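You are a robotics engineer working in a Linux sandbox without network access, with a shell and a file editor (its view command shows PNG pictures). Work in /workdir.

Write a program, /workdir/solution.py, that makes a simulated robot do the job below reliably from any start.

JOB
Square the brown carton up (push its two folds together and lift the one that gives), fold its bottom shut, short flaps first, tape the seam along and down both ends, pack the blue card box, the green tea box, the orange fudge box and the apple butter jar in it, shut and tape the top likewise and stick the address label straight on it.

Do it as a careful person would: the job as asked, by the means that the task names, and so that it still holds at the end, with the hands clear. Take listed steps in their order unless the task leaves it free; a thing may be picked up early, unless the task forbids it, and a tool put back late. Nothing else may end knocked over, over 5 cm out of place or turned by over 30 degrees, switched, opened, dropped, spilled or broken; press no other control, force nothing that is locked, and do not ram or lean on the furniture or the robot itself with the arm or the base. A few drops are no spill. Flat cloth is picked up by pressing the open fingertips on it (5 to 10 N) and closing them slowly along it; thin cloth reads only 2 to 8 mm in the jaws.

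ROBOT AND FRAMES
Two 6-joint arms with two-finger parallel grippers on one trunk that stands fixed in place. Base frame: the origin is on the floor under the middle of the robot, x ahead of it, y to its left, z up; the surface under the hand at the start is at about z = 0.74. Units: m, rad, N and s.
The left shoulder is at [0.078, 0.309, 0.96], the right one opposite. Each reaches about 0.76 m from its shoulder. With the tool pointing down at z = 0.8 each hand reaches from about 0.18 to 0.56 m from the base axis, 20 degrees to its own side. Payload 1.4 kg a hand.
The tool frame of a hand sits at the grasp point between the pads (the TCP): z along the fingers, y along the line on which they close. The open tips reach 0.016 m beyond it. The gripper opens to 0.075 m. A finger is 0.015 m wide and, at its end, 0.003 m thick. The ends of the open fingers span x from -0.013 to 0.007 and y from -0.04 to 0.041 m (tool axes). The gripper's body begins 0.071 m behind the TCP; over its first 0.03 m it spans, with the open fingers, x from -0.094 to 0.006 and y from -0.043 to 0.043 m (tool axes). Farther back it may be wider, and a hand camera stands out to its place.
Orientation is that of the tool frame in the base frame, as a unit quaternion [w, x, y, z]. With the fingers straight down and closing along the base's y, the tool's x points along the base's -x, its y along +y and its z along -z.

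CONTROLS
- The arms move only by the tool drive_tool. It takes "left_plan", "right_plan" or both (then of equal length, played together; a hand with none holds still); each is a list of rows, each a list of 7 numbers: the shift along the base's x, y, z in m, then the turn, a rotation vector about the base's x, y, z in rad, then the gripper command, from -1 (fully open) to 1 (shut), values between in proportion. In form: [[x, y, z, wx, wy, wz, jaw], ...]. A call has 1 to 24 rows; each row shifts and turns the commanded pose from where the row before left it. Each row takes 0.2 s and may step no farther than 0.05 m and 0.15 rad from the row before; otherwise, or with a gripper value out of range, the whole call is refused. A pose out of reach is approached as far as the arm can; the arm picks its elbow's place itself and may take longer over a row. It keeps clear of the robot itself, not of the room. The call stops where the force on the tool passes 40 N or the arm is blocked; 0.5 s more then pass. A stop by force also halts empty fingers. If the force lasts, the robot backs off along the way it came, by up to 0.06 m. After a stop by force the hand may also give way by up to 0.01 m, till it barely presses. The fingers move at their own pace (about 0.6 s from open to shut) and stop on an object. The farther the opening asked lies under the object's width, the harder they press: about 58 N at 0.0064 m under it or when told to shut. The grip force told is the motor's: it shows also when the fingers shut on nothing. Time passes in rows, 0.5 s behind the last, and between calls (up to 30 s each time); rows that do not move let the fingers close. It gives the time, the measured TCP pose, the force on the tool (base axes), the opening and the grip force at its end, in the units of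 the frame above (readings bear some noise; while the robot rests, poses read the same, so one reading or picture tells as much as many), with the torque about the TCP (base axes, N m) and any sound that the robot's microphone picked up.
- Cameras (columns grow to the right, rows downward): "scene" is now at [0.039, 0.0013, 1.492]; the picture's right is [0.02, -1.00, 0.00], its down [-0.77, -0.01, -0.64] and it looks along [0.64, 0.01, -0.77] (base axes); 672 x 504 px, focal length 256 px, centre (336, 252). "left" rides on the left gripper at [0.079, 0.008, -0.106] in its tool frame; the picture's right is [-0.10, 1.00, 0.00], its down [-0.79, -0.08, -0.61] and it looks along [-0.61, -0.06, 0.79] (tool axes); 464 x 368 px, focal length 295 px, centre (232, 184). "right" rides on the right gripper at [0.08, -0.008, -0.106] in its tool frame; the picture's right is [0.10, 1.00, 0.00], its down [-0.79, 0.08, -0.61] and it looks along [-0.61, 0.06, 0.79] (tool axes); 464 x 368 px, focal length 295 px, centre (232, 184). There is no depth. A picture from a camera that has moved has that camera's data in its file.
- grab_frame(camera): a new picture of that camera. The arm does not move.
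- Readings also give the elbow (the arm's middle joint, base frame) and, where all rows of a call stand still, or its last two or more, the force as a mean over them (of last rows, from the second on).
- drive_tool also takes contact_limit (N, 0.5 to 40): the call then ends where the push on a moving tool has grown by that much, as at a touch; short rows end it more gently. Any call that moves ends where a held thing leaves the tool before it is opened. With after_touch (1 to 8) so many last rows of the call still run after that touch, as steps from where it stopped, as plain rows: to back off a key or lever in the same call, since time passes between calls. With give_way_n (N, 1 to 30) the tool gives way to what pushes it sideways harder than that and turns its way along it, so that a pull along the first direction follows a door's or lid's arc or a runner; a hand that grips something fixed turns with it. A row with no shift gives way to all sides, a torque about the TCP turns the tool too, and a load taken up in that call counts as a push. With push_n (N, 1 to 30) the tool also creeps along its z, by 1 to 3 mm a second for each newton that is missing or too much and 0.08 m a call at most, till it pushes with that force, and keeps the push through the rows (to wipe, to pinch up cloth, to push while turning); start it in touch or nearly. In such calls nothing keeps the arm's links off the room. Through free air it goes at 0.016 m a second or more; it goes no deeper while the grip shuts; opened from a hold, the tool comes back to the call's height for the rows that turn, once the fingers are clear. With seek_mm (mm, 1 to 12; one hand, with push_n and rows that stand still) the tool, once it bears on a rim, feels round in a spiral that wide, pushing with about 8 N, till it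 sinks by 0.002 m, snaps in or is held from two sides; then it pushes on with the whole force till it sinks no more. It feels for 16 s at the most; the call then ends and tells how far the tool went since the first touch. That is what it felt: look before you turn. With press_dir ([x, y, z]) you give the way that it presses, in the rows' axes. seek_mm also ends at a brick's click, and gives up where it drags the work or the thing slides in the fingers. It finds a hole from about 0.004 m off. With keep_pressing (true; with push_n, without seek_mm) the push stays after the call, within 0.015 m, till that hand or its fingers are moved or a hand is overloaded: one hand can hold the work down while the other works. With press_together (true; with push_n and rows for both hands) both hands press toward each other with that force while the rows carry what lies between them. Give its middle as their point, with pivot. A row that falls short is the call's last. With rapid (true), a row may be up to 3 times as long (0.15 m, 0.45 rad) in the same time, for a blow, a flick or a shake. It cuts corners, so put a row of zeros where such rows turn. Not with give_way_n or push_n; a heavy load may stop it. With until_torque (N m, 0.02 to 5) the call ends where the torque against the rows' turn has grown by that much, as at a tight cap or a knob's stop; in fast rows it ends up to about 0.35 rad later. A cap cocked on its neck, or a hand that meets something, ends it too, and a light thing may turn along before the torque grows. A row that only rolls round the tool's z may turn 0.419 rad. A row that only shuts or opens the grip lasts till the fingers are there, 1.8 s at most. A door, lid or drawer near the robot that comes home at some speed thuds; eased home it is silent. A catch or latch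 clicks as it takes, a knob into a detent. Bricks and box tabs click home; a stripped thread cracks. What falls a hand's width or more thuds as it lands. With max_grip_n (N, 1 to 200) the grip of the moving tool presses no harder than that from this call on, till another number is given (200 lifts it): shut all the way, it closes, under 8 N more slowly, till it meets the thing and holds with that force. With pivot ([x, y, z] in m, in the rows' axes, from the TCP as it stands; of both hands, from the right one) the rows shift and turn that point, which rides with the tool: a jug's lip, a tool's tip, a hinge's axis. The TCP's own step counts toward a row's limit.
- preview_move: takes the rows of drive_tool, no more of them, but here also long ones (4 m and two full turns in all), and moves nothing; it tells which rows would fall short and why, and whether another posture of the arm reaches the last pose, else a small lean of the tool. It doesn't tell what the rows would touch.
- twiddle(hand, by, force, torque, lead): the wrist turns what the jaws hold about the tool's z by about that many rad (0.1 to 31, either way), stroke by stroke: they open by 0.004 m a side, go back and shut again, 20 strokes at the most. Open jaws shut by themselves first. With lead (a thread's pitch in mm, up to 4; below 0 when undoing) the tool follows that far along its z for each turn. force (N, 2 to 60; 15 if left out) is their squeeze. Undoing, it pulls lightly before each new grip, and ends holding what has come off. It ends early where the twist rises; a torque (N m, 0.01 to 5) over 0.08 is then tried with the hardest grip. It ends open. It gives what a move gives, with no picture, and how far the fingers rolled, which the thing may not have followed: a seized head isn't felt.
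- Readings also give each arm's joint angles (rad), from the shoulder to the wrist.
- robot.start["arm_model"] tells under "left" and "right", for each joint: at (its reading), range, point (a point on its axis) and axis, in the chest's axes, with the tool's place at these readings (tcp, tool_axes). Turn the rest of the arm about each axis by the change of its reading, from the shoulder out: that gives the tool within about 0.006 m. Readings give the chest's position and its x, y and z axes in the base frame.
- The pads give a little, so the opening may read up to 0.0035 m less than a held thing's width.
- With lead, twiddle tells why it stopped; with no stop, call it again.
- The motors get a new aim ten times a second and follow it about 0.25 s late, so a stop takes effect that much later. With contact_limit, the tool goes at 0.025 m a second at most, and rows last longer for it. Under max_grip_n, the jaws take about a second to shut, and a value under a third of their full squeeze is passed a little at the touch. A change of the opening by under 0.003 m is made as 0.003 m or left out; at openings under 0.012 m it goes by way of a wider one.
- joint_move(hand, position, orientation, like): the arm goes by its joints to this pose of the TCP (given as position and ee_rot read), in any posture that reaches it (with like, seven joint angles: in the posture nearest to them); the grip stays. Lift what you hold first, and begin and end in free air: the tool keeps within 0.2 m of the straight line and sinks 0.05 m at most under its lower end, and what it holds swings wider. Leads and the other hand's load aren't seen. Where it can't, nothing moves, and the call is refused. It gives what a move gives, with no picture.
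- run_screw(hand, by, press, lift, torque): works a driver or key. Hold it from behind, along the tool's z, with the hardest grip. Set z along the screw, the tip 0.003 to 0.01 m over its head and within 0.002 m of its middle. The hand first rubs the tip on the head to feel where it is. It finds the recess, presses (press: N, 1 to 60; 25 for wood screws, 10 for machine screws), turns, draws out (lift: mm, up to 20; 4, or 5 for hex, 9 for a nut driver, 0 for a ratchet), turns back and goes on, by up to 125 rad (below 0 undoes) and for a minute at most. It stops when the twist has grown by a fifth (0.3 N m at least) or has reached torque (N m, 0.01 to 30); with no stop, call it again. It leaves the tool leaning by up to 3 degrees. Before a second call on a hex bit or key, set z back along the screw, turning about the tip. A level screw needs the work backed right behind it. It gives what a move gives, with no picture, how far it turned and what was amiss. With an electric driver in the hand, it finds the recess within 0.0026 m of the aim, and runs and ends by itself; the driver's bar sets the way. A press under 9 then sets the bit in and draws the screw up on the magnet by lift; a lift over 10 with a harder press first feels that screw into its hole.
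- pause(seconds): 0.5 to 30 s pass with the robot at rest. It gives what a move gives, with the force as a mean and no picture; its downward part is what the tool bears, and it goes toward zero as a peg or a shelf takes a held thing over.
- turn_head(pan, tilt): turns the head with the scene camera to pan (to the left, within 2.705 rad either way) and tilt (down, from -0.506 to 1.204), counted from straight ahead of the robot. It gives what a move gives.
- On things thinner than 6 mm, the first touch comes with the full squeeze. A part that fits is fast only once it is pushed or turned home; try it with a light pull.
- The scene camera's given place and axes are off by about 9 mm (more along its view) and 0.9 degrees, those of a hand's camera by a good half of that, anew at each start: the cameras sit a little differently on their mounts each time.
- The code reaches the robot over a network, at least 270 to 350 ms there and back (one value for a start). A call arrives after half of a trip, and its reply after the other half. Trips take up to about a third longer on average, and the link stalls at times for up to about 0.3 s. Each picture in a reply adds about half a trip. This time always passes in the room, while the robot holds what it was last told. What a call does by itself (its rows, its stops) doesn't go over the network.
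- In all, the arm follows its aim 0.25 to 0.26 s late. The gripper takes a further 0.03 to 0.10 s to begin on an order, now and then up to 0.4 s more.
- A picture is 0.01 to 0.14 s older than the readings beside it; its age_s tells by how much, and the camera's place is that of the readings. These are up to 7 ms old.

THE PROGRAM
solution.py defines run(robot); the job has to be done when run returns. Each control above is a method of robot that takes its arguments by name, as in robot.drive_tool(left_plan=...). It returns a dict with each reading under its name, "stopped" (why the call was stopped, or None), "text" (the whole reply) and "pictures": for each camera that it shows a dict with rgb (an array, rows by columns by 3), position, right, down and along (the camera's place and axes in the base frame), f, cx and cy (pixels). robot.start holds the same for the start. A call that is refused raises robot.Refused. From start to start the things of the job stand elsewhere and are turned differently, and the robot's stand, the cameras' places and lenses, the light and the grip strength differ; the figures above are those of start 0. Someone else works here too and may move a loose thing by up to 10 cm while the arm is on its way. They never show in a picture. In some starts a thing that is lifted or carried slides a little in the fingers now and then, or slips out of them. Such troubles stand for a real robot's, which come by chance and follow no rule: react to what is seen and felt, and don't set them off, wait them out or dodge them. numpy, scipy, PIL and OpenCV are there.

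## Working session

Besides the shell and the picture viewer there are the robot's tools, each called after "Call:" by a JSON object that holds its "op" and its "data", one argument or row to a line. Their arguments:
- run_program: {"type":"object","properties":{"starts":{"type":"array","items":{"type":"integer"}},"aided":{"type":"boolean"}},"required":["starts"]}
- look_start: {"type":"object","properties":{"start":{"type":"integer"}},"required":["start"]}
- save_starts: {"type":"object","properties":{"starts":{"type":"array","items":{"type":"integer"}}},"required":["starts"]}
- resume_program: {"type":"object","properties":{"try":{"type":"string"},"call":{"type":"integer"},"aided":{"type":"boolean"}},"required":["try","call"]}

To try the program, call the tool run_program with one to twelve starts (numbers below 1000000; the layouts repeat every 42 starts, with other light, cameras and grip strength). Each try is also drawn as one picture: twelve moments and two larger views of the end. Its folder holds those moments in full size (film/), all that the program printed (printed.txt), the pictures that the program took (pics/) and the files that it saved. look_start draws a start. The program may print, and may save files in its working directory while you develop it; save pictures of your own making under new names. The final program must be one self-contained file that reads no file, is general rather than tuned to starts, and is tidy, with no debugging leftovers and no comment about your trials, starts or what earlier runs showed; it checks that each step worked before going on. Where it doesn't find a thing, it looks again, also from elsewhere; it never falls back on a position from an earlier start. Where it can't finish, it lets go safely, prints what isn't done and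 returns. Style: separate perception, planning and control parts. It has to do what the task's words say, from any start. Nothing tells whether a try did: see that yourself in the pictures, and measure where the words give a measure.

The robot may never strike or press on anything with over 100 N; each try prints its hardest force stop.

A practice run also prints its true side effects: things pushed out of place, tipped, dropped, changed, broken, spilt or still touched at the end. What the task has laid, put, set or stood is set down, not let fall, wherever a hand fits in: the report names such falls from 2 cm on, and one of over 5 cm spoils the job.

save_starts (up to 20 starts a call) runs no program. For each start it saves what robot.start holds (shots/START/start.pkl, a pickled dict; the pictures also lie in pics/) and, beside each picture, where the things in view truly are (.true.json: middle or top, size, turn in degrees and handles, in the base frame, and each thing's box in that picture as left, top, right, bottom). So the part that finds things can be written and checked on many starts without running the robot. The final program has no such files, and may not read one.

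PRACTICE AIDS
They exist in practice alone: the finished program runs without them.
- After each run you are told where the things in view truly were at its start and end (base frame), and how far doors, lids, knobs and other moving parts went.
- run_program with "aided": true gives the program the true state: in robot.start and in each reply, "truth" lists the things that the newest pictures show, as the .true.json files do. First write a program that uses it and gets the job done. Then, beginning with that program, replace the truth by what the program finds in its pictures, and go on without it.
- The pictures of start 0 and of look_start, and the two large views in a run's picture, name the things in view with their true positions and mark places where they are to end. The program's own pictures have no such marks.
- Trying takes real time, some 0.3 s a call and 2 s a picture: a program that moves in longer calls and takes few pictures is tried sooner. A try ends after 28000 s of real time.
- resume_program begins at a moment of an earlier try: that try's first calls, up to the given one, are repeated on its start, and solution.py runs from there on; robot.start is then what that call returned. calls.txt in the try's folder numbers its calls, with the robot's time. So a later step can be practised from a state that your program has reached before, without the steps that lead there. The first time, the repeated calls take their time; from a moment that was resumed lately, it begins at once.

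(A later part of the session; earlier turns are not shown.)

```bash
cd /workdir && cat t_map.py why.py t_places.py ed.py && python - <<'E'
import core as c, dv, numpy as np
from core import *
for s in (43,44,47,51,49,50,57,56,46,53):
    for st,L in dv.logs('093',s):
        E=[e for e in L if e['note'].startswith('square')]
    import pickle
    calls=[k for k in pickle.load(open(f'runs/093_start{s}/calls.pkl','rb')) if k[3].startswith('square') and k[1]=='pause']
    for k in calls[:1]:
        e=[e for e in E if e['n']<k[0]][-1]; v,S=dv.view_of(e); q=dv.joints(k[2],LEFT); P=Frame(*LEFT.chain(q)[:2]); F=S.carton.frame
        R=F.axes.T@P.axes; tip=F.local(P.place(TIP)); cor=F.local(P.place(np.array([(x,y,-.071) for x in(-.094,.006) for y in(-.045,.045)])))
        b,r=LEFT.balls(q); d=PLATFORM.distance(b)-r
        print(s,c.brief(S.carton),'z',np.round(R[:,2],2),'lean %.0f'%np.degrees(np.arcsin(R[0,2])),'tip',tip*1000,'overlap %.0f'%((cor[:,0].max()-tip[0])*1000),'plat %.0f'%(d.min()*1000),d.argmin()-len(HAND))
E
```

```text
from core import *
import sys,time
np.set_printoptions(precision=3,suppress=True,linewidth=200)
room=Room([],Table(.15,-.2,0).boxes())
def closing(c): return plan_steadying(c,c,room)+(p:=plan_short_flaps(c,room,plan_steadying(c,c,room).paths[2][-1:]))+plan_long_flaps(c,room,p.paths[2])
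S=lambda c,shut:replace(c,standing=True,shear=90,tail_shut=shut)
SH=dict(near=90,far=90,left=90,right=90)
def either(f): return cheapest([(0,a) for a in ARMS],f)[1]
F={'steady1':lambda c:plan_steadying(S(c,False),S(c,False),room),'steady2':lambda c:plan_steadying(S(c,True),S(c,True),room),'sq':lambda c:plan_squaring(c,room),
 'raise1':lambda c:either(lambda a:plan_raising(a,replace(c,shear=90),Carton(.435,-.11,34),room)),
 'raise1to':lambda c:either(lambda a:plan_raising(a,Carton(.443,-.15,2,shear=90),c,room)),
 'raise3':lambda c:either(lambda a:plan_raising(a,replace(c,shear=90,tail_shut=True),Carton(.435,-.15,28),room)),
 'close1':lambda c:closing(S(c,False)),'close2':lambda c:closing(S(c,True)),
 'tape1':lambda c:plan_taping(S(c,False),GUN_GRASP,room),'tape2':lambda c:plan_taping(S(c,True),GUN_GRASP,room),
 'pack':lambda c:sum((plan_packing(replace(g,x=c.x-.08,y=c.y+.24,yaw=120),S(c,True),room) for g in GOODS),Plan()),'label':lambda c:plan_labelling(Feeder(.6,.14,0),replace(S(c,True),**SH),room),
 'gun':lambda c:plan_gun_lift(Gun(c.x+.1,c.y-.4,c.yaw),room),
 'tumble':lambda c:plan_tumble(replace(S(c,False),**SH),Carton(.43,-.11,10),room),
 'tumbleto':lambda c:plan_tumble(replace(S(Carton(.40,-.13,30),False),**SH),c,room)}
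def show(name,yaws,xs=np.arange(.33,.52,.03),ys=np.arange(-.04,-.26,-.03)):
    t=time.time(); print(name,'yaws',yaws,'y',ys)
    for x in xs:
        row=[]
        for yaw in yaws:
            for y in ys:
                try: row.append('%3.0f'%F[name](Carton(x,y,yaw)).cost)
                except Setback as e: e=str(e); row.append(' '+('l' if 'left' in e else 'r' if 'right' in e else 't')+('#' if 'room' in e else '.'))
            row.append(' |')
        print('%.2f'%x,''.join(row))
    print('%.2f s each'%((time.time()-t)/len(xs)/len(ys)/len(yaws)))
if __name__=='__main__':
    for a in sys.argv[1:]:
        n,y=a.split(':'); show(n,eval(y+','))
import core
from core import *
_choose=core.choose
def explain(costs,*phases):
    arm=phases[0][1].arm
    M=np.array([p.aims()[1].min(-1) for _,p in phases]); m=M.min(0)
    ok=np.flatnonzero(m>.02)
    if not len(ok):
        i=m.argmax(); k=M[:,i].argmin(); q,mm=phases[k][1][i].aims(); j=mm.argmin()
        print(arm.name,'no reach: best variant',i,'phase',k,'key',j,'margin %.2f'%m[i],q[j].round(2)); return _choose(costs,*phases)
    C=np.array([r.clearance(arm,p[ok].joints()[0],p.gaps.max(),p.held).min(-1) for r,p in phases]); c=C.min(0)
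    tot=np.ravel(costs)[ok]+4*np.maximum(1-m[ok]/.25,0)**2+np.where(c>0,tightness(c),100-c*100)
    n=tot.argmin(); i=ok[n]; k=C[:,n].argmin(); r,p=phases[k]; p=p[i]; q=p.joints()[0]; j=r.clearance(arm,q,p.gaps.max(),p.held).argmin()
    ce,ra=arm.balls(q[j],p.gaps.max(),p.held); best=(9,)
    for name,B,skip in(('fix',[PLATFORM,TRUNK],0),('box',r.boxes,0),('touch',r.touched,1)):
        for b,box in enumerate(B):
            d=box.distance(ce)-ra
            if skip: d[:FINGER_BALLS]=9; d[len(HAND):-14]=9
            best=min(best,(round(d.min(),3),name,b,int(d.argmin())))
    for rad,tree in r.balls:
        d=tree.query(ce)[0]-ra-rad-.008; best=min(best,(round(d.min(),3),'arm',0,int(d.argmin())))
    b=best[3]; ball=HAND[b,:3] if b<len(HAND) else 'held' if b<len(ra)-14 else 'link%d'%(b-len(ra)+14)
    print(arm.name,'variant',LAST[:,i,0],'of',len(ok),'own %.1f margin %.2f (ph %d)'%(np.ravel(costs)[i],m[i],M[:,i].argmin()),'phase',k,'key',j,float(best[0]),best[1:3],ball)
    return _choose(costs,*phases)
_choices=core.choices
def ch(*v):
    global LAST; LAST=_choices(*v); return LAST
def on(): core.choose=explain; core.choices=ch
def off(): core.choose=_choose; core.choices=_choices
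if __name__=='__main__':
    import sys,t_map; on()
    for a in sys.argv[1:]:
        n,c=a.split(':'); print('--',a)
        try: print('cost %.1f'%t_map.F[n](Carton(*eval(c))).cost)
        except Setback as e: print(e)
from core import *
import pickle,time,sys
LAY=pickle.load(open('layouts.pkl','rb'))
def scene(n):
    tb,lf,fd,gun,ct,*G=LAY[n]; ct=Carton(*ct); tb=Table(*tb)
    lf=Leaflet(*lf) if lf else Leaflet(tb.x+.42,tb.y-.02,0)
    gun=Gun(*gun) if gun else Gun(max(tb.x+.36,ct.x+.14),ct.y-.43,0)
    return Scene(tb,lf,None,Feeder(*fd),gun,ct,{g.name:replace(g,x=x,y=y,yaw=w) for g,(x,y,w) in zip(GOODS,G)})
import core,collections
_cheapest=core.cheapest
def cheapest(options,planner,compare=10):
    C=collections.Counter()
    def p(o):
        try: return planner(o)
        except Setback as e: C[str(e)[:60]]+=1; raise
    try: return _cheapest(options,p,compare)
    except Setback:
        if len(options)>2: raise Setback(str(dict(C)))
        raise
core.cheapest=cheapest
f=lambda t:'%2.0f %3.0f %3.0f'%(t.x*100,t.y*100,t.yaw)
if __name__=='__main__':
  for n in map(int,sys.argv[1:]) if sys.argv[1:] else range(42):
    S=scene(n); t=time.time(); out='%2d '%n
    try:
        P=choose_places(S); out+=' | '.join(f(c) for c in(P.flat,P.upturned,P.lying,P.upright))+(' stay' if P.flat is S.carton else '     ')
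        g,pl=plan_gun_parking(S,P); out+=' gun '+('home      ' if g is S.gun else f(g)); S.gun=g; out+=' clear '
        for g in sorted(S.goods.values(),key=lambda g:-g.y):
            if in_the_way(g,P.needed): S.goods[g.name],pl=plan_clearing(g,S,P.needed); out+=g.name[0]+pl.paths[0].arm.name[0].upper()
        S.carton=P.upright; out+=' pack '
        for name in STOWAGE:
            g=S.goods[name]
            try: plan_packing(g,S.carton,S.room(g,S.carton)); out+=name[0]
            except Setback:
                try: plan_passing(g,S)
                except Setback:
                    for o in list(S.goods.values()):
                        if o is not g and in_the_way(o,STAGE): S.goods[o.name],_=plan_clearing(o,S,STAGE); out+='(%s)'%o.name[0]
                    plan_passing(g,S)
                out+=name[0].upper()
            del S.goods[name]
    except Setback as e:
        import traceback; out+=' !! %s %s'%(e,[fr.name for fr in traceback.extract_tb(e.__traceback__)][1:3])
    print(out,'%.0fs'%(time.time()-t),flush=True)
def sub(f,a,b,n=1):
    f='/workdir/'+f if '/' in f or f.endswith('.py') else __import__('glob').glob('/workdir/src/%s_*.py'%f)[0]
    s=open(f).read(); assert s.count(a)>=1,(f,a); assert n!=1 or s.count(a)==1,('many',f,a); open(f,'w').write(s.replace(a,b))
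def between(f,a,b,new):
    """replace from the start of a up to (not including) b"""
    f='/workdir/'+f if '/' in f or f.endswith('.py') else __import__('glob').glob('/workdir/src/%s_*.py'%f)[0]
    s=open(f).read(); assert s.count(a)==1,(f,a,s.count(a)); i=s.index(a); j=s.index(b,i+1) if b else len(s); open(f,'w').write(s[:i]+new+s[j:])
43 422 -153 -5 ly s2 [0 0 0 0] z [ 0.3 -0.6 -0.8] lean 20 tip [-108.2   38.5    4.5] overlap 13 plat 55 1
44 462 -141 -7 ly s2 [0 0 0 0] z [ 0.5 -0.4 -0.8] lean 29 tip [-83.1  45.    1.4] overlap -3 plat 83 2
47 445 -128 -5 ly s2 [0 0 0 0] z [ 0.5 -0.5 -0.7] lean 27 tip [-91.2  19.3   3.7] overlap 1 plat 62 2
51 421 -155 -4 ly s2 [0 0 0 0] z [ 0.3 -0.6 -0.7] lean 17 tip [-115.6   14.2   10.6] overlap 18 plat 53 1
49 421 -133 0 ly s2 [0 0 0 0] z [ 0.4 -0.5 -0.8] lean 21 tip [-104.5   41.     5. ] overlap 11 plat 46 1
50 420 -173 -9 ly s2 [0 0 0 0] z [ 0.5 -0.5 -0.7] lean 28 tip [-83.1  44.5   1.7] overlap -1 plat 51 2
57 417 -168 -2 ly s2 [0 0 0 0] z [ 0.3 -0.6 -0.8] lean 19 tip [-110.1   39.    -0. ] overlap 14 plat 45 1
56 413 -155 -6 ly s2 [0 0 0 0] z [ 0.4 -0.6 -0.8] lean 21 tip [-101.5   46.3    4.9] overlap 11 plat 52 1
46 444 -133 1 ly s2 [0 0 0 0] z [ 0.3 -0.6 -0.7] lean 21 tip [-102.5   36.4    6.9] overlap 12 plat 65 2
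53 422 -152 -5 ly s2 [0 0 0 0] z [ 0.3 -0.6 -0.8] lean 19 tip [-108.3   39.8    4.7] overlap 14 plat 56 1
```

```bash
cd /workdir && grep -n "" runs/093_start50/calls.txt | sed -n '150,200p' | cut -c1-130 | head -5; python - <<'E'
import core as c, dv, numpy as np, pickle
from core import *
for s,lo,hi in ((50,154,172),(44,72,100)):
  for st,L in dv.logs('093',s):
    E=[e for e in L if e['note'].startswith('square')]
  calls=[k for k in pickle.load(open(f'runs/093_start{s}/calls.pkl','rb')) if lo<=k[0]<=hi]
  for k in calls:
    if k[1]=='grab_frame': print(k[0],'pic'); continue
    e=[e for e in E if e['n']<k[0]]
    if not e: continue
    v,S=dv.view_of(e[-1]); F=S.carton.frame; o=[]
    for a in ARMS:
        q=dv.joints(k[2],a); P=Frame(*a.chain(q)[:2]); R=F.axes.T@P.axes; tip=F.local(P.place(TIP)); b,r=a.balls(q); d=PLATFORM.distance(b)-r
        o+=[np.int32(tip*1000),np.int32(R[:,2]*100),'pl %.0f/%d'%(d.min()*1000,d.argmin()-len(HAND))]
    print(k[0],*o)
E
```

```text
150:150 405.3 s drive_tool
151:151 406.6 s drive_tool
152:152 407.7 s drive_tool
153:153 408.8 s drive_tool
154:154 409.9 s drive_tool
154 [-34 122   4] [  0   0 -99] pl 83/12 [  30 -218    8] [  0   0 -99] pl 125/-3
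155 [-37 121   6] [  0   0 -99] pl 84/12 [  29 -219    9] [  0  -1 -99] pl 125/-3
156 [-36 122  57] [  0   0 -99] pl 90/12 [  28 -217   56] [  0   0 -99] pl 127/-3
157 [-35 121  58] [  0   0 -99] pl 90/12 [-247 -412  296] [ 13 -60 -78] pl 148/12
158 [-69 706 254] [ 27  24 -92] pl 155/12 [-247 -412  296] [ 13 -60 -78] pl 148/12
159 [-355  744  289] [ -1  56 -82] pl 146/12 [-247 -412  296] [ 13 -60 -78] pl 148/12
160 pic
161 [ 70 283 124] [ 58 -32 -74] pl 150/12 [-247 -412  296] [ 13 -60 -78] pl 148/12
162 [-109   43   61] [ 27 -64 -71] pl 23/-8 [-247 -412  296] [ 13 -60 -78] pl 148/12
163 [-109   43   62] [ 27 -64 -71] pl 23/-8 [ -73 -277   60] [-12  37 -91] pl 64/-3
164 pic
165 [-146   13   44] [ 27 -64 -70] pl 17/-8 [-110 -306   59] [-12  37 -91] pl 64/-3
166 [-146   15   15] [ 27 -64 -71] pl 18/-8 [-110 -306   59] [-12  37 -91] pl 64/-3
167 [-146   16    4] [ 27 -64 -71] pl 17/-8 [-110 -306   59] [-12  37 -91] pl 64/-3
168 [-148   16    2] [ 26 -63 -72] pl 17/-8 [-110 -306   59] [-12  37 -91] pl 64/-3
169 [-148   16    2] [ 26 -63 -72] pl 17/-8 [-110 -306   59] [-12  37 -91] pl 64/-3
170 [-148   16    2] [ 26 -63 -72] pl 17/-8 [-110 -306   59] [-12  37 -91] pl 64/-3
171 [-160   41   22] [ 23 -56 -79] pl 11/-8 [-110 -306   59] [-12  37 -91] pl 64/-3
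172 [-160   40   22] [ 22 -56 -79] pl 11/-8 [-123 -312  104] [-12  38 -91] pl 88/-3
72 pic
73 pic
74 [-55 544 206] [ 66  18 -71] pl 160/12 [-331 -505  309] [ 12 -65 -74] pl 151/12
75 [-143  -18   61] [ 32 -64 -69] pl 60/-8 [-332 -505  309] [ 12 -65 -74] pl 151/12
76 [-144  -19   60] [ 32 -64 -69] pl 59/-8 [-332 -505  309] [ 12 -65 -74] pl 151/12
77 [-144  -19   60] [ 32 -64 -69] pl 59/-8 [-111 -306   61] [  0  37 -92] pl 71/-3
78 pic
79 [-144  -20   43] [ 32 -64 -69] pl 59/-8 [-110 -307   61] [  0  37 -92] pl 71/-3
80 [-145  -19   16] [ 32 -64 -69] pl 55/2 [-110 -307   61] [  0  37 -92] pl 71/-3
81 [-146  -19    5] [ 32 -63 -69] pl 48/2 [-110 -307   61] [  0  37 -92] pl 71/-3
82 [-146  -15    0] [ 32 -62 -71] pl 47/2 [-110 -307   61] [  0  37 -92] pl 71/-3
83 [-142  -21    5] [ 32 -64 -69] pl 50/2 [-110 -307   61] [  0  37 -92] pl 71/-3
84 [-142  -20    5] [ 32 -64 -69] pl 50/2 [-110 -307   61] [  0  37 -92] pl 71/-3
85 [-143  -19    4] [ 32 -64 -69] pl 50/2 [-110 -307   61] [  0  37 -92] pl 71/-3
86 [-143  -19    6] [ 32 -64 -69] pl 51/2 [-110 -307   61] [  0  37 -92] pl 71/-3
87 [-143  -18    6] [ 32 -63 -69] pl 51/2 [-110 -307   61] [  0  37 -92] pl 71/-3
88 [-142  -19    6] [ 32 -63 -69] pl 52/2 [-110 -307   61] [  0  37 -92] pl 71/-3
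89 [-139  -20    9] [ 32 -64 -69] pl 54/2 [-110 -307   61] [  0  37 -92] pl 71/-3
90 [-132  -21   12] [ 33 -64 -68] pl 59/2 [-110 -307   61] [  0  37 -92] pl 71/-3
91 [-130  -19    8] [ 33 -64 -68] pl 59/2 [-110 -307   61] [  0  37 -92] pl 71/-3
92 [-128  -21    7] [ 32 -64 -68] pl 61/2 [-110 -307   61] [  0  37 -92] pl 71/-3
93 [-123  -19    6] [ 32 -64 -69] pl 65/2 [-110 -307   61] [  0  37 -92] pl 71/-3
94 [-119  -20    7] [ 32 -64 -69] pl 68/2 [-110 -307   61] [  0  37 -92] pl 71/-3
95 [-118  -16    3] [ 32 -62 -70] pl 68/2 [-110 -307   61] [  0  37 -92] pl 71/-3
96 [-118  -16    3] [ 32 -62 -70] pl 68/2 [-102 -303   44] [  0  37 -92] pl 75/-3
97 [-119  -15    2] [ 32 -62 -70] pl 68/2 [-101 -294   18] [  0  37 -92] pl 73/-3
98 [-119  -15    2] [ 32 -62 -70] pl 68/2 [-102 -283    0] [  0  37 -92] pl 69/-3
99 [-118  -15    2] [ 33 -62 -70] pl 67/2 [-100 -268    0] [  1  38 -92] pl 69/-3
100 [-117  -15    2] [ 33 -62 -70] pl 68/2 [ -99 -262   44] [  1  37 -92] pl 69/-3
```

```bash
cd /workdir && ls runs/093_start44 runs/093_start44/film; OMP_NUM_THREADS=1 timeout 500 python t_map.py raise1:-10,0,10 sq:-15,-5,5; python why.py raise1:.447,-.117,3 raise1:.449,-.135,-11
```

```text
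runs/093_start44:
calls.pkl
calls.txt
checks.pkl
film
film.png
log.pkl
log.txt
pics
printed.txt
solution.py

runs/093_start44/film:
00_0s.png
01_29s.png
02_52s.png
03_67s.png
04_92s.png
05_116s.png
06_146s.png
07_206s.png
08_251s.png
09_287s.png
10_340s.png
11_350s.png
raise1 yaws (-10, 0, 10) y [-0.04 -0.07 -0.1  -0.13 -0.16 -0.19 -0.22 -0.25]
0.33   6  5  5  5  5  5 r. r. | r. r. r. r. r. r. r. r. | r. r. r. r. r. r. r. r. |
0.36   2  2  2  2  2  2  2  4 |  3  3  4  6 r. r. r. r. | r. r. r. r. r. r. r. r. |
0.39   1  1  1  1  1  1  1  2 |  1  1  1  2  3  3  5  7 |  3  3  6 r. r. r. r. r. |
0.42   1  1  1  1  1  1  1  1 |  1  1  1  1  1  2  2  3 |  1  1  2  3  4  6  6 r. |
0.45   1  1  1  1  1  1  1  1 |  1  1  1  1  1  1  2  3 |  1  1  1  1  2  2  4 r. |
0.48   1  1  1  1  1  1  1  1 |  1  1  1  1  1  1  1  2 |  1  1  1  1  1  2  3  6 |
0.51   1  1  1  1  1  1  1  1 |  1  1  1  1  1  1  1  1 |  1  1  1  1  1  1  2  4 |
0.02 s each
sq yaws (-15, -5, 5) y [-0.04 -0.07 -0.1  -0.13 -0.16 -0.19 -0.22 -0.25]
0.33  l# l# l# l# l# l# l# l# | l# l# l# l# l# l# l# l# | l# l# l# l# l# l# l# l# |
0.36  l# l# l# l# l# l# l# l# | l# l# l# l# l# l# l# l# | l# l# l# l# l# l# l# l# |
0.39  r# r# r# r# r# 11  8 l# | l# l# l# l# l# l# l# l# | l# l# l# l# l# l# l# l# |
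0.42   8  8  8  8  8  7  4  5 | r# r#  3  3  4  6  8 l# | r#  5  6  6  9 l# l# l# |
0.45  r#  6  6  7  3  3  3  2 |  6  6  2  2  2  3  4  6 |  6  2  3  3  5  7  9 l# |
0.48  r# r#  6  6  7  7  2  2 |  7  6  6  7  2  2  3  4 |  6  6  2  2  4 r#  6  6 |
0.51  r# r# r# r#  6  6  7  7 |  7  7  7  7  7  8 10  3 |  6  7  8 r# r# r#  3  5 |
0.02 s each
-- raise1:.447,-.117,3
left variant [50. 30. 88.  0.] of 14 own 0.8 margin 0.43 (ph 3) phase 0 key 0 0.037 ('fix', 1) link11
right no reach: best variant 3 phase 5 key 1 margin -0.26 [ 0.49  0.94  0.24  1.79  1.55 -1.67]
cost 0.8
-- raise1:.449,-.135,-11
left variant [50. 30. 88.  0.] of 13 own 0.8 margin 0.38 (ph 3) phase 0 key 0 0.052 ('fix', 0) [-0.079 -0.016 -0.08 ]
right no reach: best variant 3 phase 5 key 1 margin -0.26 [ 0.49  0.94  0.24  1.79  1.55 -1.67]
cost 0.8
```

```bash
cd /workdir && cat > t_pin.py <<'E'
from core import *
np.set_printoptions(precision=2,suppress=True,linewidth=200)
room=Room([],Table(.15,-.2,0).boxes())
lead=-.1305
az,tilt,roll,y=choices(range(-70,31,10),range(20,66,5),range(-180,180,15),(-.03,0.01,.05))
turn=Rz(az)@Ry(-tilt)@Rz(roll)@DOWN
def best(x,yy,yaw,plat=.022):
    F=Carton(x,yy,yaw).frame
    p=Path(LEFT,vectors(lead+V(-.012,.003),y,V(.003,.003)),turn,0,np.array([[0,0,-8],[0,-4,-10]])).within(F)
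    q,m=p.joints(); qa,ma=p.aims(); ok=np.flatnonzero(ma.min(-1)>.1)
    c=np.minimum(room.clearance(LEFT,q[ok]).min(-1),Room([],[]).clearance(LEFT,qa[ok]).min(-1)+.005)
    b,r=LEFT.balls(q[ok,1]); L=F.local(b); o=np.where(L[...,2]-r<.17,L[...,0]+r-lead,-1)[:,4:].max(-1)
    pl=Room([],[]).clearance(LEFT,qa[ok]).min(-1)
    g=(pl>plat)&(c>.004)
    if not g.any(): return '   --   '*2
    i=np.flatnonzero(g)[np.argmin(np.maximum(o[g],0.002)-.02*c[g])]; k=ok[i]
    return '%3.0f(%d,%d,%d,%d)'%(o[i]*1000,az[k,0],tilt[k,0],roll[k,0],y[k,0]*100)
for yaw in(-20,-10,0,10):
    print('yaw',yaw)
    for x in(.39,.41,.43,.45,.47): print(x,*['%-22s'%best(x,yy,yaw) for yy in(-.08,-.13,-.18,-.23)])
E
OMP_NUM_THREADS=1 timeout 550 python t_pin.py
```

```text
yaw -20
0.39  20(-60,50,-15,5)       21(-60,45,-15,5)       21(-60,45,-15,5)       21(-60,45,-15,5)     
0.41   1(-50,45,-30,5)        1(-50,45,-30,5)        1(-50,45,-30,5)        7(-60,50,-30,5)     
0.43   2(-40,35,-45,5)        2(-40,35,-45,5)       -1(-50,45,-45,5)       -1(-50,45,-45,5)     
0.45   2(-40,35,-45,5)        2(-40,35,-45,5)       -2(-40,40,-45,5)       -1(-50,45,-45,5)     
0.47   2(-40,35,-45,5)        2(-40,35,-45,5)        2(-40,35,-45,5)       -1(-50,45,-60,5)     
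yaw -10
0.39  35(-70,30,-15,5)       35(-70,30,-15,5)       32(-70,35,-15,5)         --      --         
0.41  16(-50,35,-30,5)       16(-50,35,-30,5)       21(-60,45,-15,5)       22(-70,50,-15,5)     
0.43   2(-40,35,-45,5)        2(-40,35,-45,5)        9(-50,40,-30,5)       15(-60,50,-15,5)     
0.45   2(-40,35,-45,5)        2(-40,35,-45,5)        1(-50,45,-30,5)        7(-60,45,-45,5)     
0.47   2(-40,35,-45,5)        2(-40,35,-45,5)       -1(-50,45,-45,5)        1(-50,45,-30,5)     
yaw 0
0.39    --      --             --      --             --      --             --      --         
0.41  26(-40,20,-45,5)       28(-70,40,-15,5)       77(-70,20,15,5)          --      --         
0.43  14(-50,30,-45,5)       19(-60,35,-30,5)       24(-70,45,-15,5)       58(-70,25,0,1)       
0.45   2(-40,35,-45,5)        8(-50,35,-45,5)       21(-70,45,-30,5)       22(-70,50,-15,5)     
0.47   2(-40,35,-45,5)        1(-40,45,-30,5)        7(-60,45,-45,5)       15(-60,50,-15,5)     
yaw 10
0.39    --      --             --      --             --      --             --      --         
0.41  39(-70,25,-15,5)         --      --             --      --             --      --         
0.43  23(-60,30,-30,5)       43(-70,20,-15,-3)      58(-70,25,0,-3)        87(-70,25,105,-3)    
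0.45  14(-50,30,-45,5)       24(-70,40,-30,5)       32(-60,20,-30,1)       43(-70,20,-15,5)     
0.47   2(-40,35,-45,5)       11(-60,45,-30,5)       22(-50,20,-60,1)       27(-60,25,-30,5)     
```

```bash
cd /workdir && cat > t_tmp.py <<'E'
import core as c, dv, why
from core import *
for s in(49,51):
    j=dv.check('093_start%d'%s,'stand it b'); S=j.scene; print(c.brief(S.carton),c.brief(j.places.flat),c.brief(j.places.upturned),c.brief(S.leaflet),c.brief(S.table)); why.on()
    try: plan_raising(LEFT,S.carton,j.places.upturned,S.room(S.carton))
    except Setback as e: print(e)
    why.off()
import pickle
LAY=pickle.load(open('layouts.pkl','rb'))
for n in range(42):
    tb,lf,fd,gun,ct,*G=LAY[n]
    print(n,'tb %.2f %.2f %.0f'%tuple(tb),'lf %.2f %.2f %.0f'%tuple(lf) if lf else None,'fd %.2f %.2f'%tuple(fd[:2]),'ct %.2f %.2f %.0f'%tuple(ct),end=' || ' if n%2==0 else '\n')
E
python t_tmp.py
```

```text
447 -116 3 ly s92 [0 0 0 0] 425 -130 0 ly s2 [0 0 0 0] 450 -130 34 up s90 [0 0 0 0] 608 -190 3 220 -205 -0
left variant [50. 30. 88.  0.] of 12 own 0.8 margin 0.27 (ph 3) phase 0 key 0 0.041 ('fix', 1) link11
there is no room to move the thing
449 -135 -11 ly s91 [0 0 0 0] 425 -150 -5 ly s2 [0 0 0 0] 450 -130 34 up s90 [0 0 0 0] 622 -222 0 167 -204 0
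left variant [50. 30. 88.  0.] of 10 own 1.3 margin 0.43 (ph 0) phase 0 key 0 0.057 ('fix', 0) [-0.1 -0.  -0.1]
there is no room to move the thing
0 tb 0.31 -0.25 -0 lf 0.75 -0.29 -4 fd 0.74 0.03 ct 0.49 -0.22 -7 || 1 tb 0.19 -0.22 2 lf 0.60 -0.22 -1 fd 0.54 0.14 ct 0.37 -0.12 0
2 tb 0.25 -0.19 1 lf 0.64 -0.20 -5 fd 0.69 0.11 ct 0.47 -0.14 -7 || 3 tb 0.23 -0.25 1 lf 0.68 -0.26 1 fd 0.62 0.05 ct 0.48 -0.19 11
4 tb 0.26 -0.21 -1 lf 0.69 -0.27 -1 fd 0.65 0.07 ct 0.47 -0.14 12 || 5 tb 0.29 -0.15 0 lf 0.76 -0.20 -0 fd 0.65 0.13 ct 0.44 -0.12 -17
6 tb 0.19 -0.30 -0 lf 0.60 -0.25 -10 fd 0.49 0.01 ct 0.42 -0.27 -8 || 7 tb 0.23 -0.21 2 lf 0.64 -0.19 3 fd 0.64 0.14 ct 0.33 -0.11 19
8 tb 0.22 -0.27 -0 lf 0.61 -0.24 6 fd 0.59 0.10 ct 0.38 -0.20 -6 || 9 tb 0.20 -0.18 -0 None fd 0.54 0.14 ct 0.39 -0.15 -14
10 tb 0.27 -0.35 -0 lf 0.73 -0.37 0 fd 0.64 -0.01 ct 0.47 -0.27 0 || 11 tb 0.18 -0.19 1 lf 0.63 -0.22 0 fd 0.54 0.14 ct 0.37 -0.12 0
12 tb 0.25 -0.31 0 lf 0.67 -0.33 -11 fd 0.69 0.06 ct 0.48 -0.31 -30 || 13 tb 0.26 -0.36 0 lf 0.64 -0.35 -3 fd 0.67 -0.07 ct 0.41 -0.29 -6
14 tb 0.22 -0.27 -1 lf 0.62 -0.31 -7 fd 0.64 0.02 ct 0.35 -0.16 20 || 15 tb 0.27 -0.23 0 lf 0.73 -0.25 -1 fd 0.64 0.09 ct 0.42 -0.17 -3
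16 tb 0.27 -0.20 -1 lf 0.72 -0.21 -1 fd 0.67 0.09 ct 0.51 -0.14 -29 || 17 tb 0.17 -0.21 1 lf 0.53 -0.23 -5 fd 0.51 0.13 ct 0.31 -0.05 12
18 tb 0.32 -0.29 -1 lf 0.75 -0.36 -3 fd 0.73 0.05 ct 0.52 -0.29 5 || 19 tb 0.22 -0.19 -1 lf 0.68 -0.22 0 fd 0.59 0.14 ct 0.45 -0.17 3
20 tb 0.28 -0.20 0 lf 0.76 -0.19 -0 fd 0.64 0.14 ct 0.46 -0.17 -17 || 21 tb 0.18 -0.20 -0 lf 0.62 -0.19 -1 fd 0.55 0.13 ct 0.40 -0.13 -17
22 tb 0.17 -0.16 0 lf 0.62 -0.17 -0 fd 0.52 0.24 ct 0.32 -0.04 -1 || 23 tb 0.22 -0.32 -1 lf 0.68 -0.32 0 fd 0.55 0.07 ct 0.37 -0.27 -1
24 tb 0.21 -0.26 0 lf 0.66 -0.27 -0 fd 0.59 0.09 ct 0.42 -0.17 0 || 25 tb 0.18 -0.16 -1 lf 0.59 -0.09 -0 fd 0.49 0.24 ct 0.35 -0.07 2
26 tb 0.32 -0.29 0 lf 0.79 -0.29 -2 fd 0.72 0.08 ct 0.44 -0.25 11 || 27 tb 0.18 -0.22 2 lf 0.59 -0.26 -2 fd 0.55 0.12 ct 0.38 -0.14 -25
28 tb 0.23 -0.20 -0 lf 0.67 -0.24 2 fd 0.60 0.15 ct 0.40 -0.07 6 || 29 tb 0.17 -0.21 3 lf 0.57 -0.26 -8 fd 0.58 0.15 ct 0.29 -0.11 6
30 tb 0.21 -0.17 1 lf 0.64 -0.17 1 fd 0.54 0.19 ct 0.37 -0.07 0 || 31 tb 0.17 -0.14 -1 lf 0.57 -0.09 7 fd 0.53 0.24 ct 0.38 -0.08 -19
32 tb 0.28 -0.26 -0 lf 0.73 -0.30 -3 fd 0.71 0.04 ct 0.40 -0.18 24 || 33 tb 0.22 -0.27 0 None fd 0.49 0.19 ct 0.35 -0.17 3
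34 tb 0.23 -0.25 0 lf 0.70 -0.24 7 fd 0.59 0.08 ct 0.40 -0.12 16 || 35 tb 0.19 -0.17 3 lf 0.62 -0.17 1 fd 0.54 0.19 ct 0.37 -0.07 0
36 tb 0.15 -0.22 1 lf 0.55 -0.20 2 fd 0.55 0.14 ct 0.32 -0.19 18 || 37 tb 0.21 -0.24 -0 lf 0.65 -0.32 -5 fd 0.56 0.16 ct 0.35 -0.21 20
38 tb 0.29 -0.19 1 lf 0.76 -0.21 -1 fd 0.67 0.12 ct 0.50 -0.15 -13 || 39 tb 0.23 -0.20 0 lf 0.70 -0.22 -1 fd 0.59 0.14 ct 0.42 -0.12 0
40 tb 0.22 -0.25 0 lf 0.61 -0.24 2 fd 0.56 0.07 ct 0.37 -0.18 3 || 41 tb 0.22 -0.30 -1 lf 0.67 -0.34 1 fd 0.61 0.00 ct 0.41 -0.25 14
```

```bash
cd /workdir && cat > trc.py <<'E'
"""trc.py RUN START lo hi : tips in the carton's frame (as last known) per call"""
import core as c, dv, numpy as np, pickle, sys
from core import *
run,s,lo,hi=sys.argv[1],*map(int,sys.argv[2:5]); arms=[a for a in ARMS if len(sys.argv)<6 or a.name[0] in sys.argv[5]]
for st,L in dv.logs(run,s): pass
for k in pickle.load(open(f'runs/{run}_start{s}/calls.pkl','rb')):
    if not lo<=k[0]<=hi: continue
    if k[1]=='grab_frame': print(k[0],'pic'); continue
    e=[e for e in L if e['n']<k[0] and 'state' in e][-1:] or L[:1]
    v,S=dv.view_of(e[-1]); F=S.carton.rim if S.carton.standing else S.carton.frame; o=[]
    for a in arms:
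        q=dv.joints(k[2],a); P=Frame(*a.chain(q)[:2]); R=F.axes.T@P.axes; tip=F.local(P.place(TIP))
        o+=[a.name[0],'%d,%d,%d'%tuple(tip*1000),'z%d,%d,%d'%tuple(R[:,2]*100),'g%.0f'%(k[2][a.name+'_finger_gap']*1000),'F%d,%d,%d'%tuple(F.axes.T@k[2][a.name+'_force'])]
    print(k[0],*o,k[2].get('heard') or '',(k[2].get('stopped') or '')[:60])
E
python trc.py 093 56 150 175 l; python trc.py 093 51 146 165 ; python - <<'E'
import dv,cv2,numpy as np
ims=[]
for s,ns in((56,(140,175)),(46,(195,262))):
  for st,L in dv.logs('093',s):
    E=[e for e in L if ns[0]<=e['n']<=ns[1] and e['camera']=='scene']; print([e['n'] for e in E])
    ims+=[e['pic']['rgb'][90:400,150:520] for e in E[:4]]
dv.mont(ims,4)
E
```

```text
150 pic
151 l -42,538,280 z89,10,-43 g75 F0,0,2  
152 l -182,14,305 z22,-97,-3 g75 F2,-1,0  
153 l -135,35,189 z55,-77,-32 g75 F-2,1,1  
154 pic
155 l -122,19,185 z55,-76,-31 g75 F-1,3,0  
156 l -105,-4,177 z55,-76,-31 g75 F-2,0,0  
157 l -98,-11,174 z55,-76,-31 g75 F-1,1,0  
158 l 6,-10,260 z55,-76,-33 g13 F-2,1,0  
159 l 6,-11,259 z55,-76,-33 g3 F0,0,0  
160 l 6,-11,259 z55,-76,-33 g3 F0,0,0  
161 l 41,10,292 z58,-61,-52 g3 F-8,5,-4  
162 l 78,50,300 z59,-58,-55 g3 F3,-3,6  
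163 l 82,53,298 z59,-59,-54 g3 F3,-3,10  
164 l 85,49,293 z58,-62,-51 g3 F-1,-2,11  
165 l 86,49,290 z58,-62,-51 g3 F-4,-2,12  
166 l 90,50,301 z59,-63,-48 g3 F0,-1,2  
167 l 89,50,295 z59,-63,-49 g75 F-3,1,-1  
168 l 63,103,263 z52,-55,-64 g75 F0,0,0  
169 l 34,412,507 z96,-14,-21 g3 F-1,0,-4  
170 l -461,681,297 z-3,61,-78 g3 F0,2,1  
171 pic
172 pic
173 l 90,801,115 z39,47,-78 g3 F0,0,0  
174 pic
175 l 90,801,115 z39,47,-78 g3 F1,0,-1  
146 l -145,12,44 z27,-64,-71 g0 F0,0,1 r -113,-307,57 z0,37,-92 g0 F-1,0,0  
147 l -146,14,15 z27,-63,-71 g0 F-1,1,1 r -113,-308,57 z0,37,-92 g0 F-1,0,0  
148 l -145,13,6 z27,-64,-71 g0 F0,0,0 r -113,-308,57 z0,37,-92 g0 F-1,1,0  
149 l -146,15,3 z27,-63,-72 g0 F-1,3,13 r -113,-308,57 z0,37,-92 g0 F-1,0,0  
150 l -143,15,6 z27,-63,-71 g0 F0,0,-2 r -113,-308,57 z0,37,-92 g0 F-1,0,0  
151 l -143,17,6 z27,-63,-72 g0 F0,0,-1 r -113,-308,57 z0,37,-92 g0 F0,0,0  
152 l -143,16,8 z27,-63,-71 g0 F0,0,-1 r -113,-308,57 z0,37,-92 g0 F0,0,0  
153 l -143,15,9 z27,-63,-71 g0 F0,0,-1 r -113,-308,57 z0,37,-92 g0 F-1,0,0  
154 l -142,15,10 z27,-63,-71 g0 F0,0,-1 r -113,-308,57 z0,37,-92 g0 F0,0,0  
155 l -138,14,12 z28,-63,-71 g0 F0,0,0 r -113,-307,57 z0,37,-92 g0 F-1,0,0  
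156 l -133,14,14 z28,-64,-71 g0 F-3,3,1 r -113,-307,57 z0,37,-92 g0 F0,0,0  
157 l -130,13,14 z28,-64,-70 g0 F0,1,1 r -113,-307,57 z0,37,-92 g0 F-1,0,0  
158 l -126,12,14 z28,-64,-70 g0 F-2,0,1 r -113,-307,57 z0,37,-92 g0 F0,0,0  
159 l -120,11,14 z28,-65,-70 g0 F-1,0,2 r -113,-307,57 z0,37,-92 g0 F-1,0,0  
160 l -117,10,15 z28,-65,-69 g0 F0,-2,0 r -113,-307,57 z0,37,-92 g0 F-1,0,0  
161 l -118,12,11 z27,-63,-71 g0 F-3,4,17 r -113,-307,57 z0,37,-92 g0 F-1,0,1  
162 l -118,12,11 z27,-63,-71 g0 F-4,3,16 r -102,-303,44 z0,36,-93 g0 F0,0,0  
163 l -118,12,11 z27,-63,-71 g0 F-4,3,16 r -100,-294,18 z0,37,-92 g0 F0,0,1  
164 l -118,12,11 z27,-63,-71 g0 F-4,3,16 r -103,-284,0 z0,37,-92 g0 F0,0,1  
165 l -116,14,11 z28,-63,-71 g0 F-4,3,16 r -98,-271,0 z1,37,-92 g0 F1,-9,1  
[149, 150, 154, 171, 172, 174]
[198, 240, 243, 261, 262]
```

View /workdir/v/a.png

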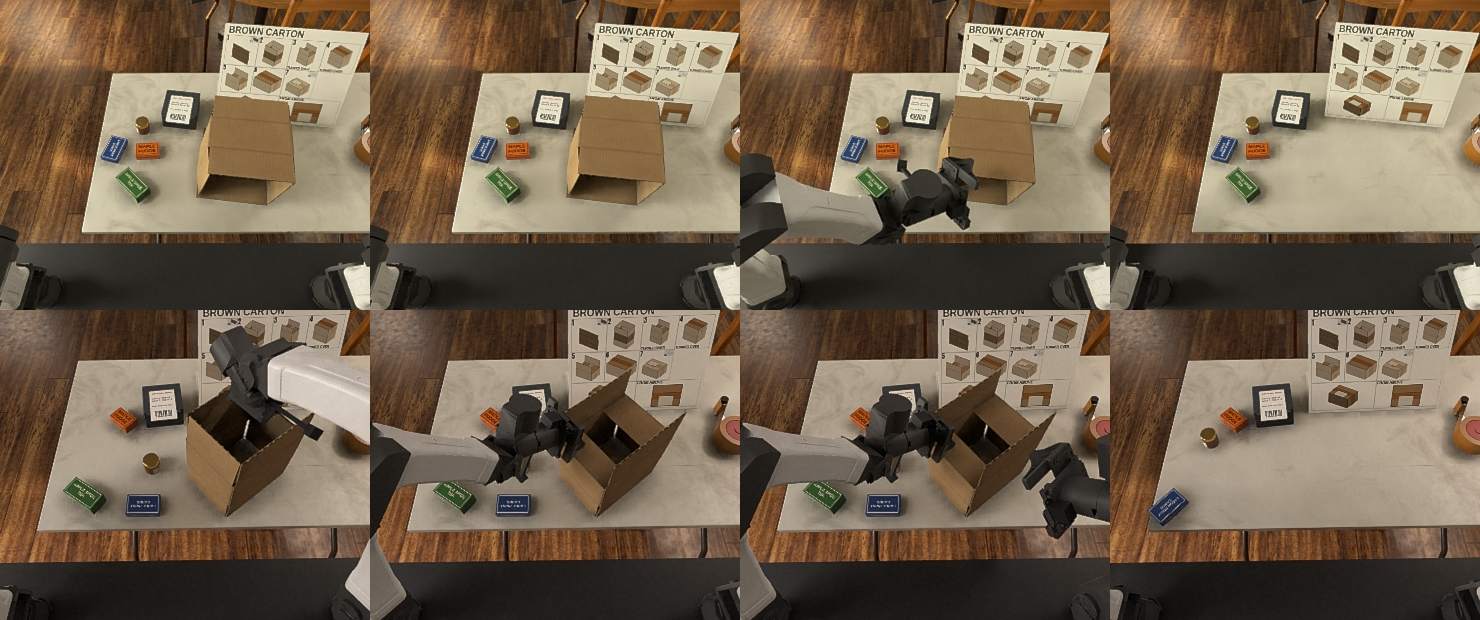

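```bash
cd /workdir && python trc.py 093 46 238 261; grep -n "fold the top" -A8 runs/093_start53/log.txt | cut -c1-120 | head -12; grep -n "fold the" -A4 runs/093_start43/log.txt | cut -c1-100 | head -12
```

```text
238 l 45,71,-18 z5,-91,-39 g56 F0,2,15 r -400,-249,95 z11,-45,-88 g0 F0,0,0  
239 l 45,71,-18 z5,-91,-39 g56 F0,1,15 r -528,-184,103 z-27,-48,-82 g0 F0,-1,0  
240 pic
241 l 59,71,-18 z0,-92,-39 g56 F0,0,15 r -239,-110,80 z50,-41,-75 g75 F-1,0,0  
242 l 59,71,-18 z0,-92,-39 g56 F0,1,15 r -151,21,72 z70,1,-70 g75 F0,0,0  
243 pic
244 l 62,70,-18 z-3,-91,-39 g56 F0,0,15 r -129,31,35 z70,0,-70 g75 F-1,-2,1  
245 l 62,70,-18 z-3,-91,-39 g56 F0,1,15 r -119,32,30 z70,0,-71 g75 F-2,-1,-3  
246 l 62,70,-18 z-2,-92,-38 g56 F1,1,15 r -113,30,33 z70,0,-70 g75 F-3,0,-2  
247 l 61,70,-18 z-3,-92,-38 g56 F3,0,13 r -102,28,34 z70,-1,-70 g75 F-5,0,-4  
248 l 61,70,-19 z-2,-92,-38 g56 F5,-1,15 r -91,25,34 z70,-2,-70 g75 F-6,-1,0  
249 l 63,69,-18 z-2,-92,-38 g56 F5,0,13 r -86,26,23 z69,0,-72 g75 F-9,-2,1  
250 l 68,70,-19 z0,-92,-38 g56 F6,-1,14 r -82,23,10 z67,-1,-73 g75 F-8,0,4  
251 l 76,71,-20 z2,-92,-38 g56 F6,0,15 r -75,21,2 z67,0,-73 g75 F-11,-2,2  
252 l 83,71,-20 z4,-91,-38 g56 F9,-1,12 r -66,18,0 z69,1,-72 g75 F-9,-1,7  
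253 l 90,66,-11 z7,-93,-35 g56 F0,2,0 r -74,22,-17 z64,2,-76 g75 F-3,-2,2  
254 l 89,66,-11 z6,-93,-35 g56 F0,0,1 r -78,22,-21 z63,2,-77 g75 F0,-2,-3  
255 l 85,92,28 z6,-93,-35 g56 F1,0,-1 r -78,23,-22 z63,2,-77 g75 F0,0,0  
256 l 85,93,28 z6,-93,-35 g56 F0,-1,0 r -80,22,75 z63,3,-77 g75 F-2,2,-4  
257 l 86,93,28 z6,-93,-35 g56 F0,0,0 r -267,-138,177 z44,-65,-61 g0 F1,2,-4  
258 l 86,93,28 z6,-93,-35 g56 F0,0,0 r -535,-125,105 z-33,-46,-81 g0 F1,0,-1  
259 l 262,603,78 z69,0,-72 g2 F1,0,0 r -535,-125,105 z-33,-46,-81 g0 F0,0,0 thud 
260 l 173,798,122 z41,49,-76 g2 F0,0,-1 r -535,-125,105 z-33,-46,-81 g0 F1,0,0  
261 pic
53:# fold the top shut 544 1171s
54- C 431 -159 31 up s90 [0 0 0 0]  ~ -5,-2,0 
55- c 549 carton  6,-0,-1 
56- C 458 -144 32 up s92 [-1 38 1 -1]  ~ -7,2,0 
57- C 456 -135 33 up s92 [-1 99 1 107]  ~ -8,2,1 
58- c 604 carton  8,-2,-1 
59:Trying to fold the top shut: the left hand met something.
60- C 453 -135 34 up s90 [90 90 0 90]  ~ -10,-6,6 
61:Trying to fold the top shut: the right hand has no reach for the move.
62- C 453 -135 34 up s90 [90 90 0 90]  ~ -10,-6,6 
63:Trying to fold the top shut: the right hand has no reach for the move.
64:Not done: fold the top shut; tape the top; stick the label on; put the tape gun back.
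20:# fold the bottom shut 183 458s
21- C 458 -143 35 up s82 [0 0 0 0]  ~ -6,3,1 
22- C 449 -134 39 up s85 [-0 38 -1 8]  ~ 0,-4,1 
23- C 452 -137 36 up s88 [-1 94 -1 113]  ~ -3,2,-0 
24-# tape the bottom 277 608s
--
47:# fold the top shut 568 1193s
48- C 423 -179 27 up s90 [0 0 0 0]  ~ -5,-2,1 
49- C 443 -167 27 up s92 [-2 38 1 -2]  ~ -6,0,0 
50- C 442 -170 25 up s92 [-1 93 1 107]  ~ -6,1,1 
51- c 630 carton  6,-1,-1 
```

```bash
cd /workdir && python - <<'E'
import core as c, dv, numpy as np, pickle
from core import *
for s in (43,44,47,51,49,50,57,56,46,53):
    for st,L in dv.logs('093',s): pass
    C=[k for k in pickle.load(open(f'runs/093_start{s}/calls.pkl','rb')) if k[3].startswith('square') and k[1]!='grab_frame']
    for i,k in enumerate(C):
        if k[1]!='pause': continue
        e=[e for e in L if e['n']<k[0]][-1]; v,S=dv.view_of(e); F=S.carton.frame
        T=[F.local(Frame(*LEFT.chain(dv.joints(m[2],LEFT))[:2]).place(TIP))*1000 for m in C if e['n']<m[0]<=k[0]]
        R=[F.local(Frame(*RIGHT.chain(dv.joints(m[2],RIGHT))[:2]).place(TIP))*1000 for m in C if e['n']<m[0]<=k[0]]
        print(s,' '.join('%.0f/%.1f'%(t[0],t[2]) for t in T[3:-7]),'| y',' '.join('%.0f'%t[1] for t in T[-5:-1]),'x',' '.join('%.0f'%t[0] for t in T[-4:-1]),'R',*['%d,%d,%d'%tuple(r) for r in R[-4:-1]])
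E
python trc.py 093 53 604 634
```

```text
43 -146/3.6 -143/7.8 -143/6.4 -142/9.6 -144/9.4 -143/10.0 -143/9.4 -139/11.0 -132/13.8 -132/12.1 -127/12.1 -123/11.1 -119/10.2 -119/5.8 -120/5.3 | y 20 20 39 39 x -119 -109 -109 R -101,-257,44 -81,-52,136 -50,1,106
44 -147/0.6 -143/5.7 -142/5.7 -143/4.6 -143/6.5 -143/6.3 -143/6.9 -139/9.4 -133/12.8 -130/8.6 -128/7.1 -124/6.8 -119/7.6 -119/3.2 -119/3.2 | y -16 -15 27 45 x -118 -87 -83 R -99,-262,44 -10,-151,136 29,-117,121
47 -148/2.3 -144/6.7 -144/6.2 -143/7.3 -141/9.7 -142/10.0 -140/10.2 -133/13.4 -131/12.2 -127/10.5 -122/9.0 -118/7.5 -120/4.8 -120/4.8 | y -17 -15 20 20 x -118 -91 -91 R -101,-258,42 -74,-46,135 -42,9,100
51 -146/3.6 -144/6.6 -143/7.0 -144/8.5 -143/9.1 -143/10.8 -138/12.8 -134/14.3 -131/14.1 -127/14.8 -120/14.3 -118/15.4 -118/11.3 -118/11.4 | y 14 14 14 14 x -116 -116 -116 R -111,-237,51 -77,-50,140 -42,4,101
51 -147/3.4 -144/6.2 -144/9.2 -144/9.0 -143/9.7 -139/11.2 -131/14.7 -131/14.6 -126/14.7 -123/14.1 -117/13.7 -118/10.7 -118/10.4 | y 16 15 15 15 x -116 -116 -116 R -111,-233,50 -75,-45,140 -42,9,102
51 -148/3.5 -143/7.2 -143/9.6 -143/9.2 -143/8.9 -144/10.6 -143/10.6 -139/12.6 -134/13.9 -131/11.1 -127/11.2 -123/10.9 -119/10.0 -120/5.3 -119/5.7 | y 19 20 20 20 x -117 -114 -114 R -102,-242,44 -80,-39,140 -46,11,108
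49 -149/3.2 -145/6.1 -144/8.6 -144/9.0 -141/9.6 -141/10.3 -141/10.3 -138/10.0 -134/13.1 -131/12.0 -128/9.5 -122/10.9 -120/11.5 -122/6.0 -122/6.0 | y 17 17 42 41 x -121 -106 -105 R -102,-254,43 -79,-49,136 -49,3,104
50 -151/-0.1 -140/4.0 -141/4.8 -144/4.3 -143/4.8 -144/5.7 -144/6.0 -141/7.8 -133/11.1 -130/8.3 -127/8.7 -124/7.0 -119/7.3 -119/3.1 -119/2.3 | y 4 4 52 45 x -116 -86 -83 R -103,-258,43 -78,-126,148 -46,2,102
57 -150/-1.4 -144/2.7 -143/4.1 -143/6.2 -141/6.0 -143/5.2 -139/4.6 -134/8.1 -129/8.8 -127/5.7 -124/4.3 -119/4.7 -122/0.5 -122/0.5 | y 18 18 40 39 x -120 -110 -110 R -102,-257,44 -82,-56,137 -48,1,106
56 -148/2.4 -141/9.3 -141/8.8 -143/6.6 -143/7.2 -143/9.3 -140/9.8 -135/11.0 -132/9.3 -127/8.4 -123/8.8 -119/9.1 -120/5.0 -120/5.0 | y 19 19 51 47 x -119 -102 -102 R -103,-261,43 -80,-93,147 -65,-15,109
46 -146/4.2 -141/7.5 -143/7.9 -144/8.8 -142/10.5 -140/11.5 -134/13.5 -131/14.6 -128/12.2 -122/10.9 -119/10.2 -119/7.3 -119/7.3 | y 18 19 46 37 x -118 -104 -103 R -103,-257,43 -69,-62,140 -65,-1,105
53 -145/4.0 -145/6.7 -144/7.8 -144/9.2 -143/9.8 -142/11.9 -141/12.3 -138/12.0 -132/14.7 -130/12.5 -128/11.7 -123/10.6 -118/11.2 -120/5.1 -120/4.1 | y 22 22 43 40 x -118 -111 -108 R -102,-257,43 -89,-43,146 -46,4,106
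604 pic
605 l 57,59,-21 z-1,-92,-37 g56 F0,0,15 r -129,30,34 z70,0,-70 g75 F0,0,1  
606 l 57,59,-21 z-1,-92,-37 g56 F0,0,15 r -119,30,33 z70,0,-71 g75 F-3,0,0  
607 l 57,60,-21 z-1,-92,-37 g56 F0,0,16 r -108,30,38 z71,0,-69 g75 F0,0,1  
608 l 54,60,-22 z-2,-92,-38 g56 F3,0,12 r -97,31,38 z71,0,-69 g75 F-6,0,0  
609 l 53,59,-22 z-2,-92,-38 g56 F4,-1,13 r -93,29,28 z70,0,-71 g75 F-6,0,0  
610 l 53,59,-22 z-1,-92,-38 g56 F5,-1,13 r -88,29,21 z68,0,-72 g75 F-8,0,2  
611 l 53,59,-22 z-2,-92,-38 g56 F4,0,15 r -78,26,13 z68,0,-72 g75 F-8,1,0  
612 l 53,58,-22 z-2,-92,-38 g56 F4,-3,15 r -69,25,6 z69,1,-72 g75 F-7,1,3  
613 l 53,59,-22 z-2,-92,-38 g56 F4,-2,13 r -64,24,0 z69,3,-71 g75 F-7,4,5  
614 l 53,58,-22 z-2,-92,-38 g56 F3,1,16 r -59,20,-11 z69,3,-71 g75 F-4,1,7  
615 l 54,58,-22 z-1,-92,-38 g57 F0,0,13 r -58,10,-16 z70,2,-71 g75 F0,3,5  
616 l 58,58,-22 z0,-92,-37 g57 F0,-1,13 r -59,3,-27 z69,1,-71 g75 F0,2,7  
617 l 56,58,-22 z-1,-92,-37 g57 F0,-1,13 r -63,2,-32 z68,0,-72 g75 F1,1,9  
618 l 60,50,-9 z0,-94,-33 g56 F1,-2,3 r -63,2,-32 z68,0,-72 g75 F1,3,8  
619 l 60,62,3 z-10,-87,-46 g56 F0,0,-1 r -63,2,-32 z68,0,-72 g75 F0,2,9  
620 l 67,66,42 z-19,-82,-53 g56 F-2,3,-1 r -63,2,-32 z68,0,-72 g75 F2,3,9  
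621 l 70,68,55 z-21,-80,-55 g56 F-1,0,-1 r -63,2,-32 z68,0,-72 g75 F0,2,8  
622 l 65,67,57 z-21,-80,-55 g56 F0,2,-1 r -63,2,-32 z68,0,-72 g75 F1,3,9  
623 l 57,67,58 z-22,-80,-55 g56 F0,0,0 r -63,2,-32 z68,0,-72 g75 F0,2,8  
624 l 52,67,57 z-22,-80,-55 g56 F2,0,0 r -63,1,-31 z69,0,-72 g75 F0,1,7  
625 l 48,67,57 z-22,-80,-55 g57 F5,-2,0 r -64,1,-31 z69,0,-72 g75 F-1,2,9  
626 l 42,66,55 z-20,-80,-55 g57 F4,3,0 r -64,1,-31 z68,0,-72 g75 F-2,2,9  
627 l 37,65,53 z-19,-81,-55 g57 F8,-1,5 r -64,0,-31 z69,0,-71 g75 F-2,2,7  
628 l 25,65,48 z-19,-80,-55 g57 F4,2,4 r -65,0,-31 z69,0,-72 g75 F-2,2,8  
629 l 14,66,39 z-20,-80,-55 g57 F7,-4,3 r -65,0,-31 z69,0,-72 g75 F-4,0,8  
630 l -11,74,23 z-27,-77,-57 g56 F1,3,6 r -64,0,-31 z69,0,-72 g75 F-3,2,8  
631 l -36,84,6 z-33,-73,-58 g56 F-1,0,7 r -65,0,-31 z68,0,-72 g75 F-1,5,6  
632 l -42,82,10 z-35,-73,-57 g56 F-1,3,3 r -65,0,-31 z68,0,-72 g75 F-2,2,7  
633 l -42,81,11 z-35,-73,-57 g56 F-3,3,2 r -59,0,-25 z71,0,-70 g75 F0,0,-1  
634 l -30,109,50 z-35,-74,-56 g56 F0,-2,0 r -57,-1,-24 z71,0,-69 g75 F-2,0,2  
```

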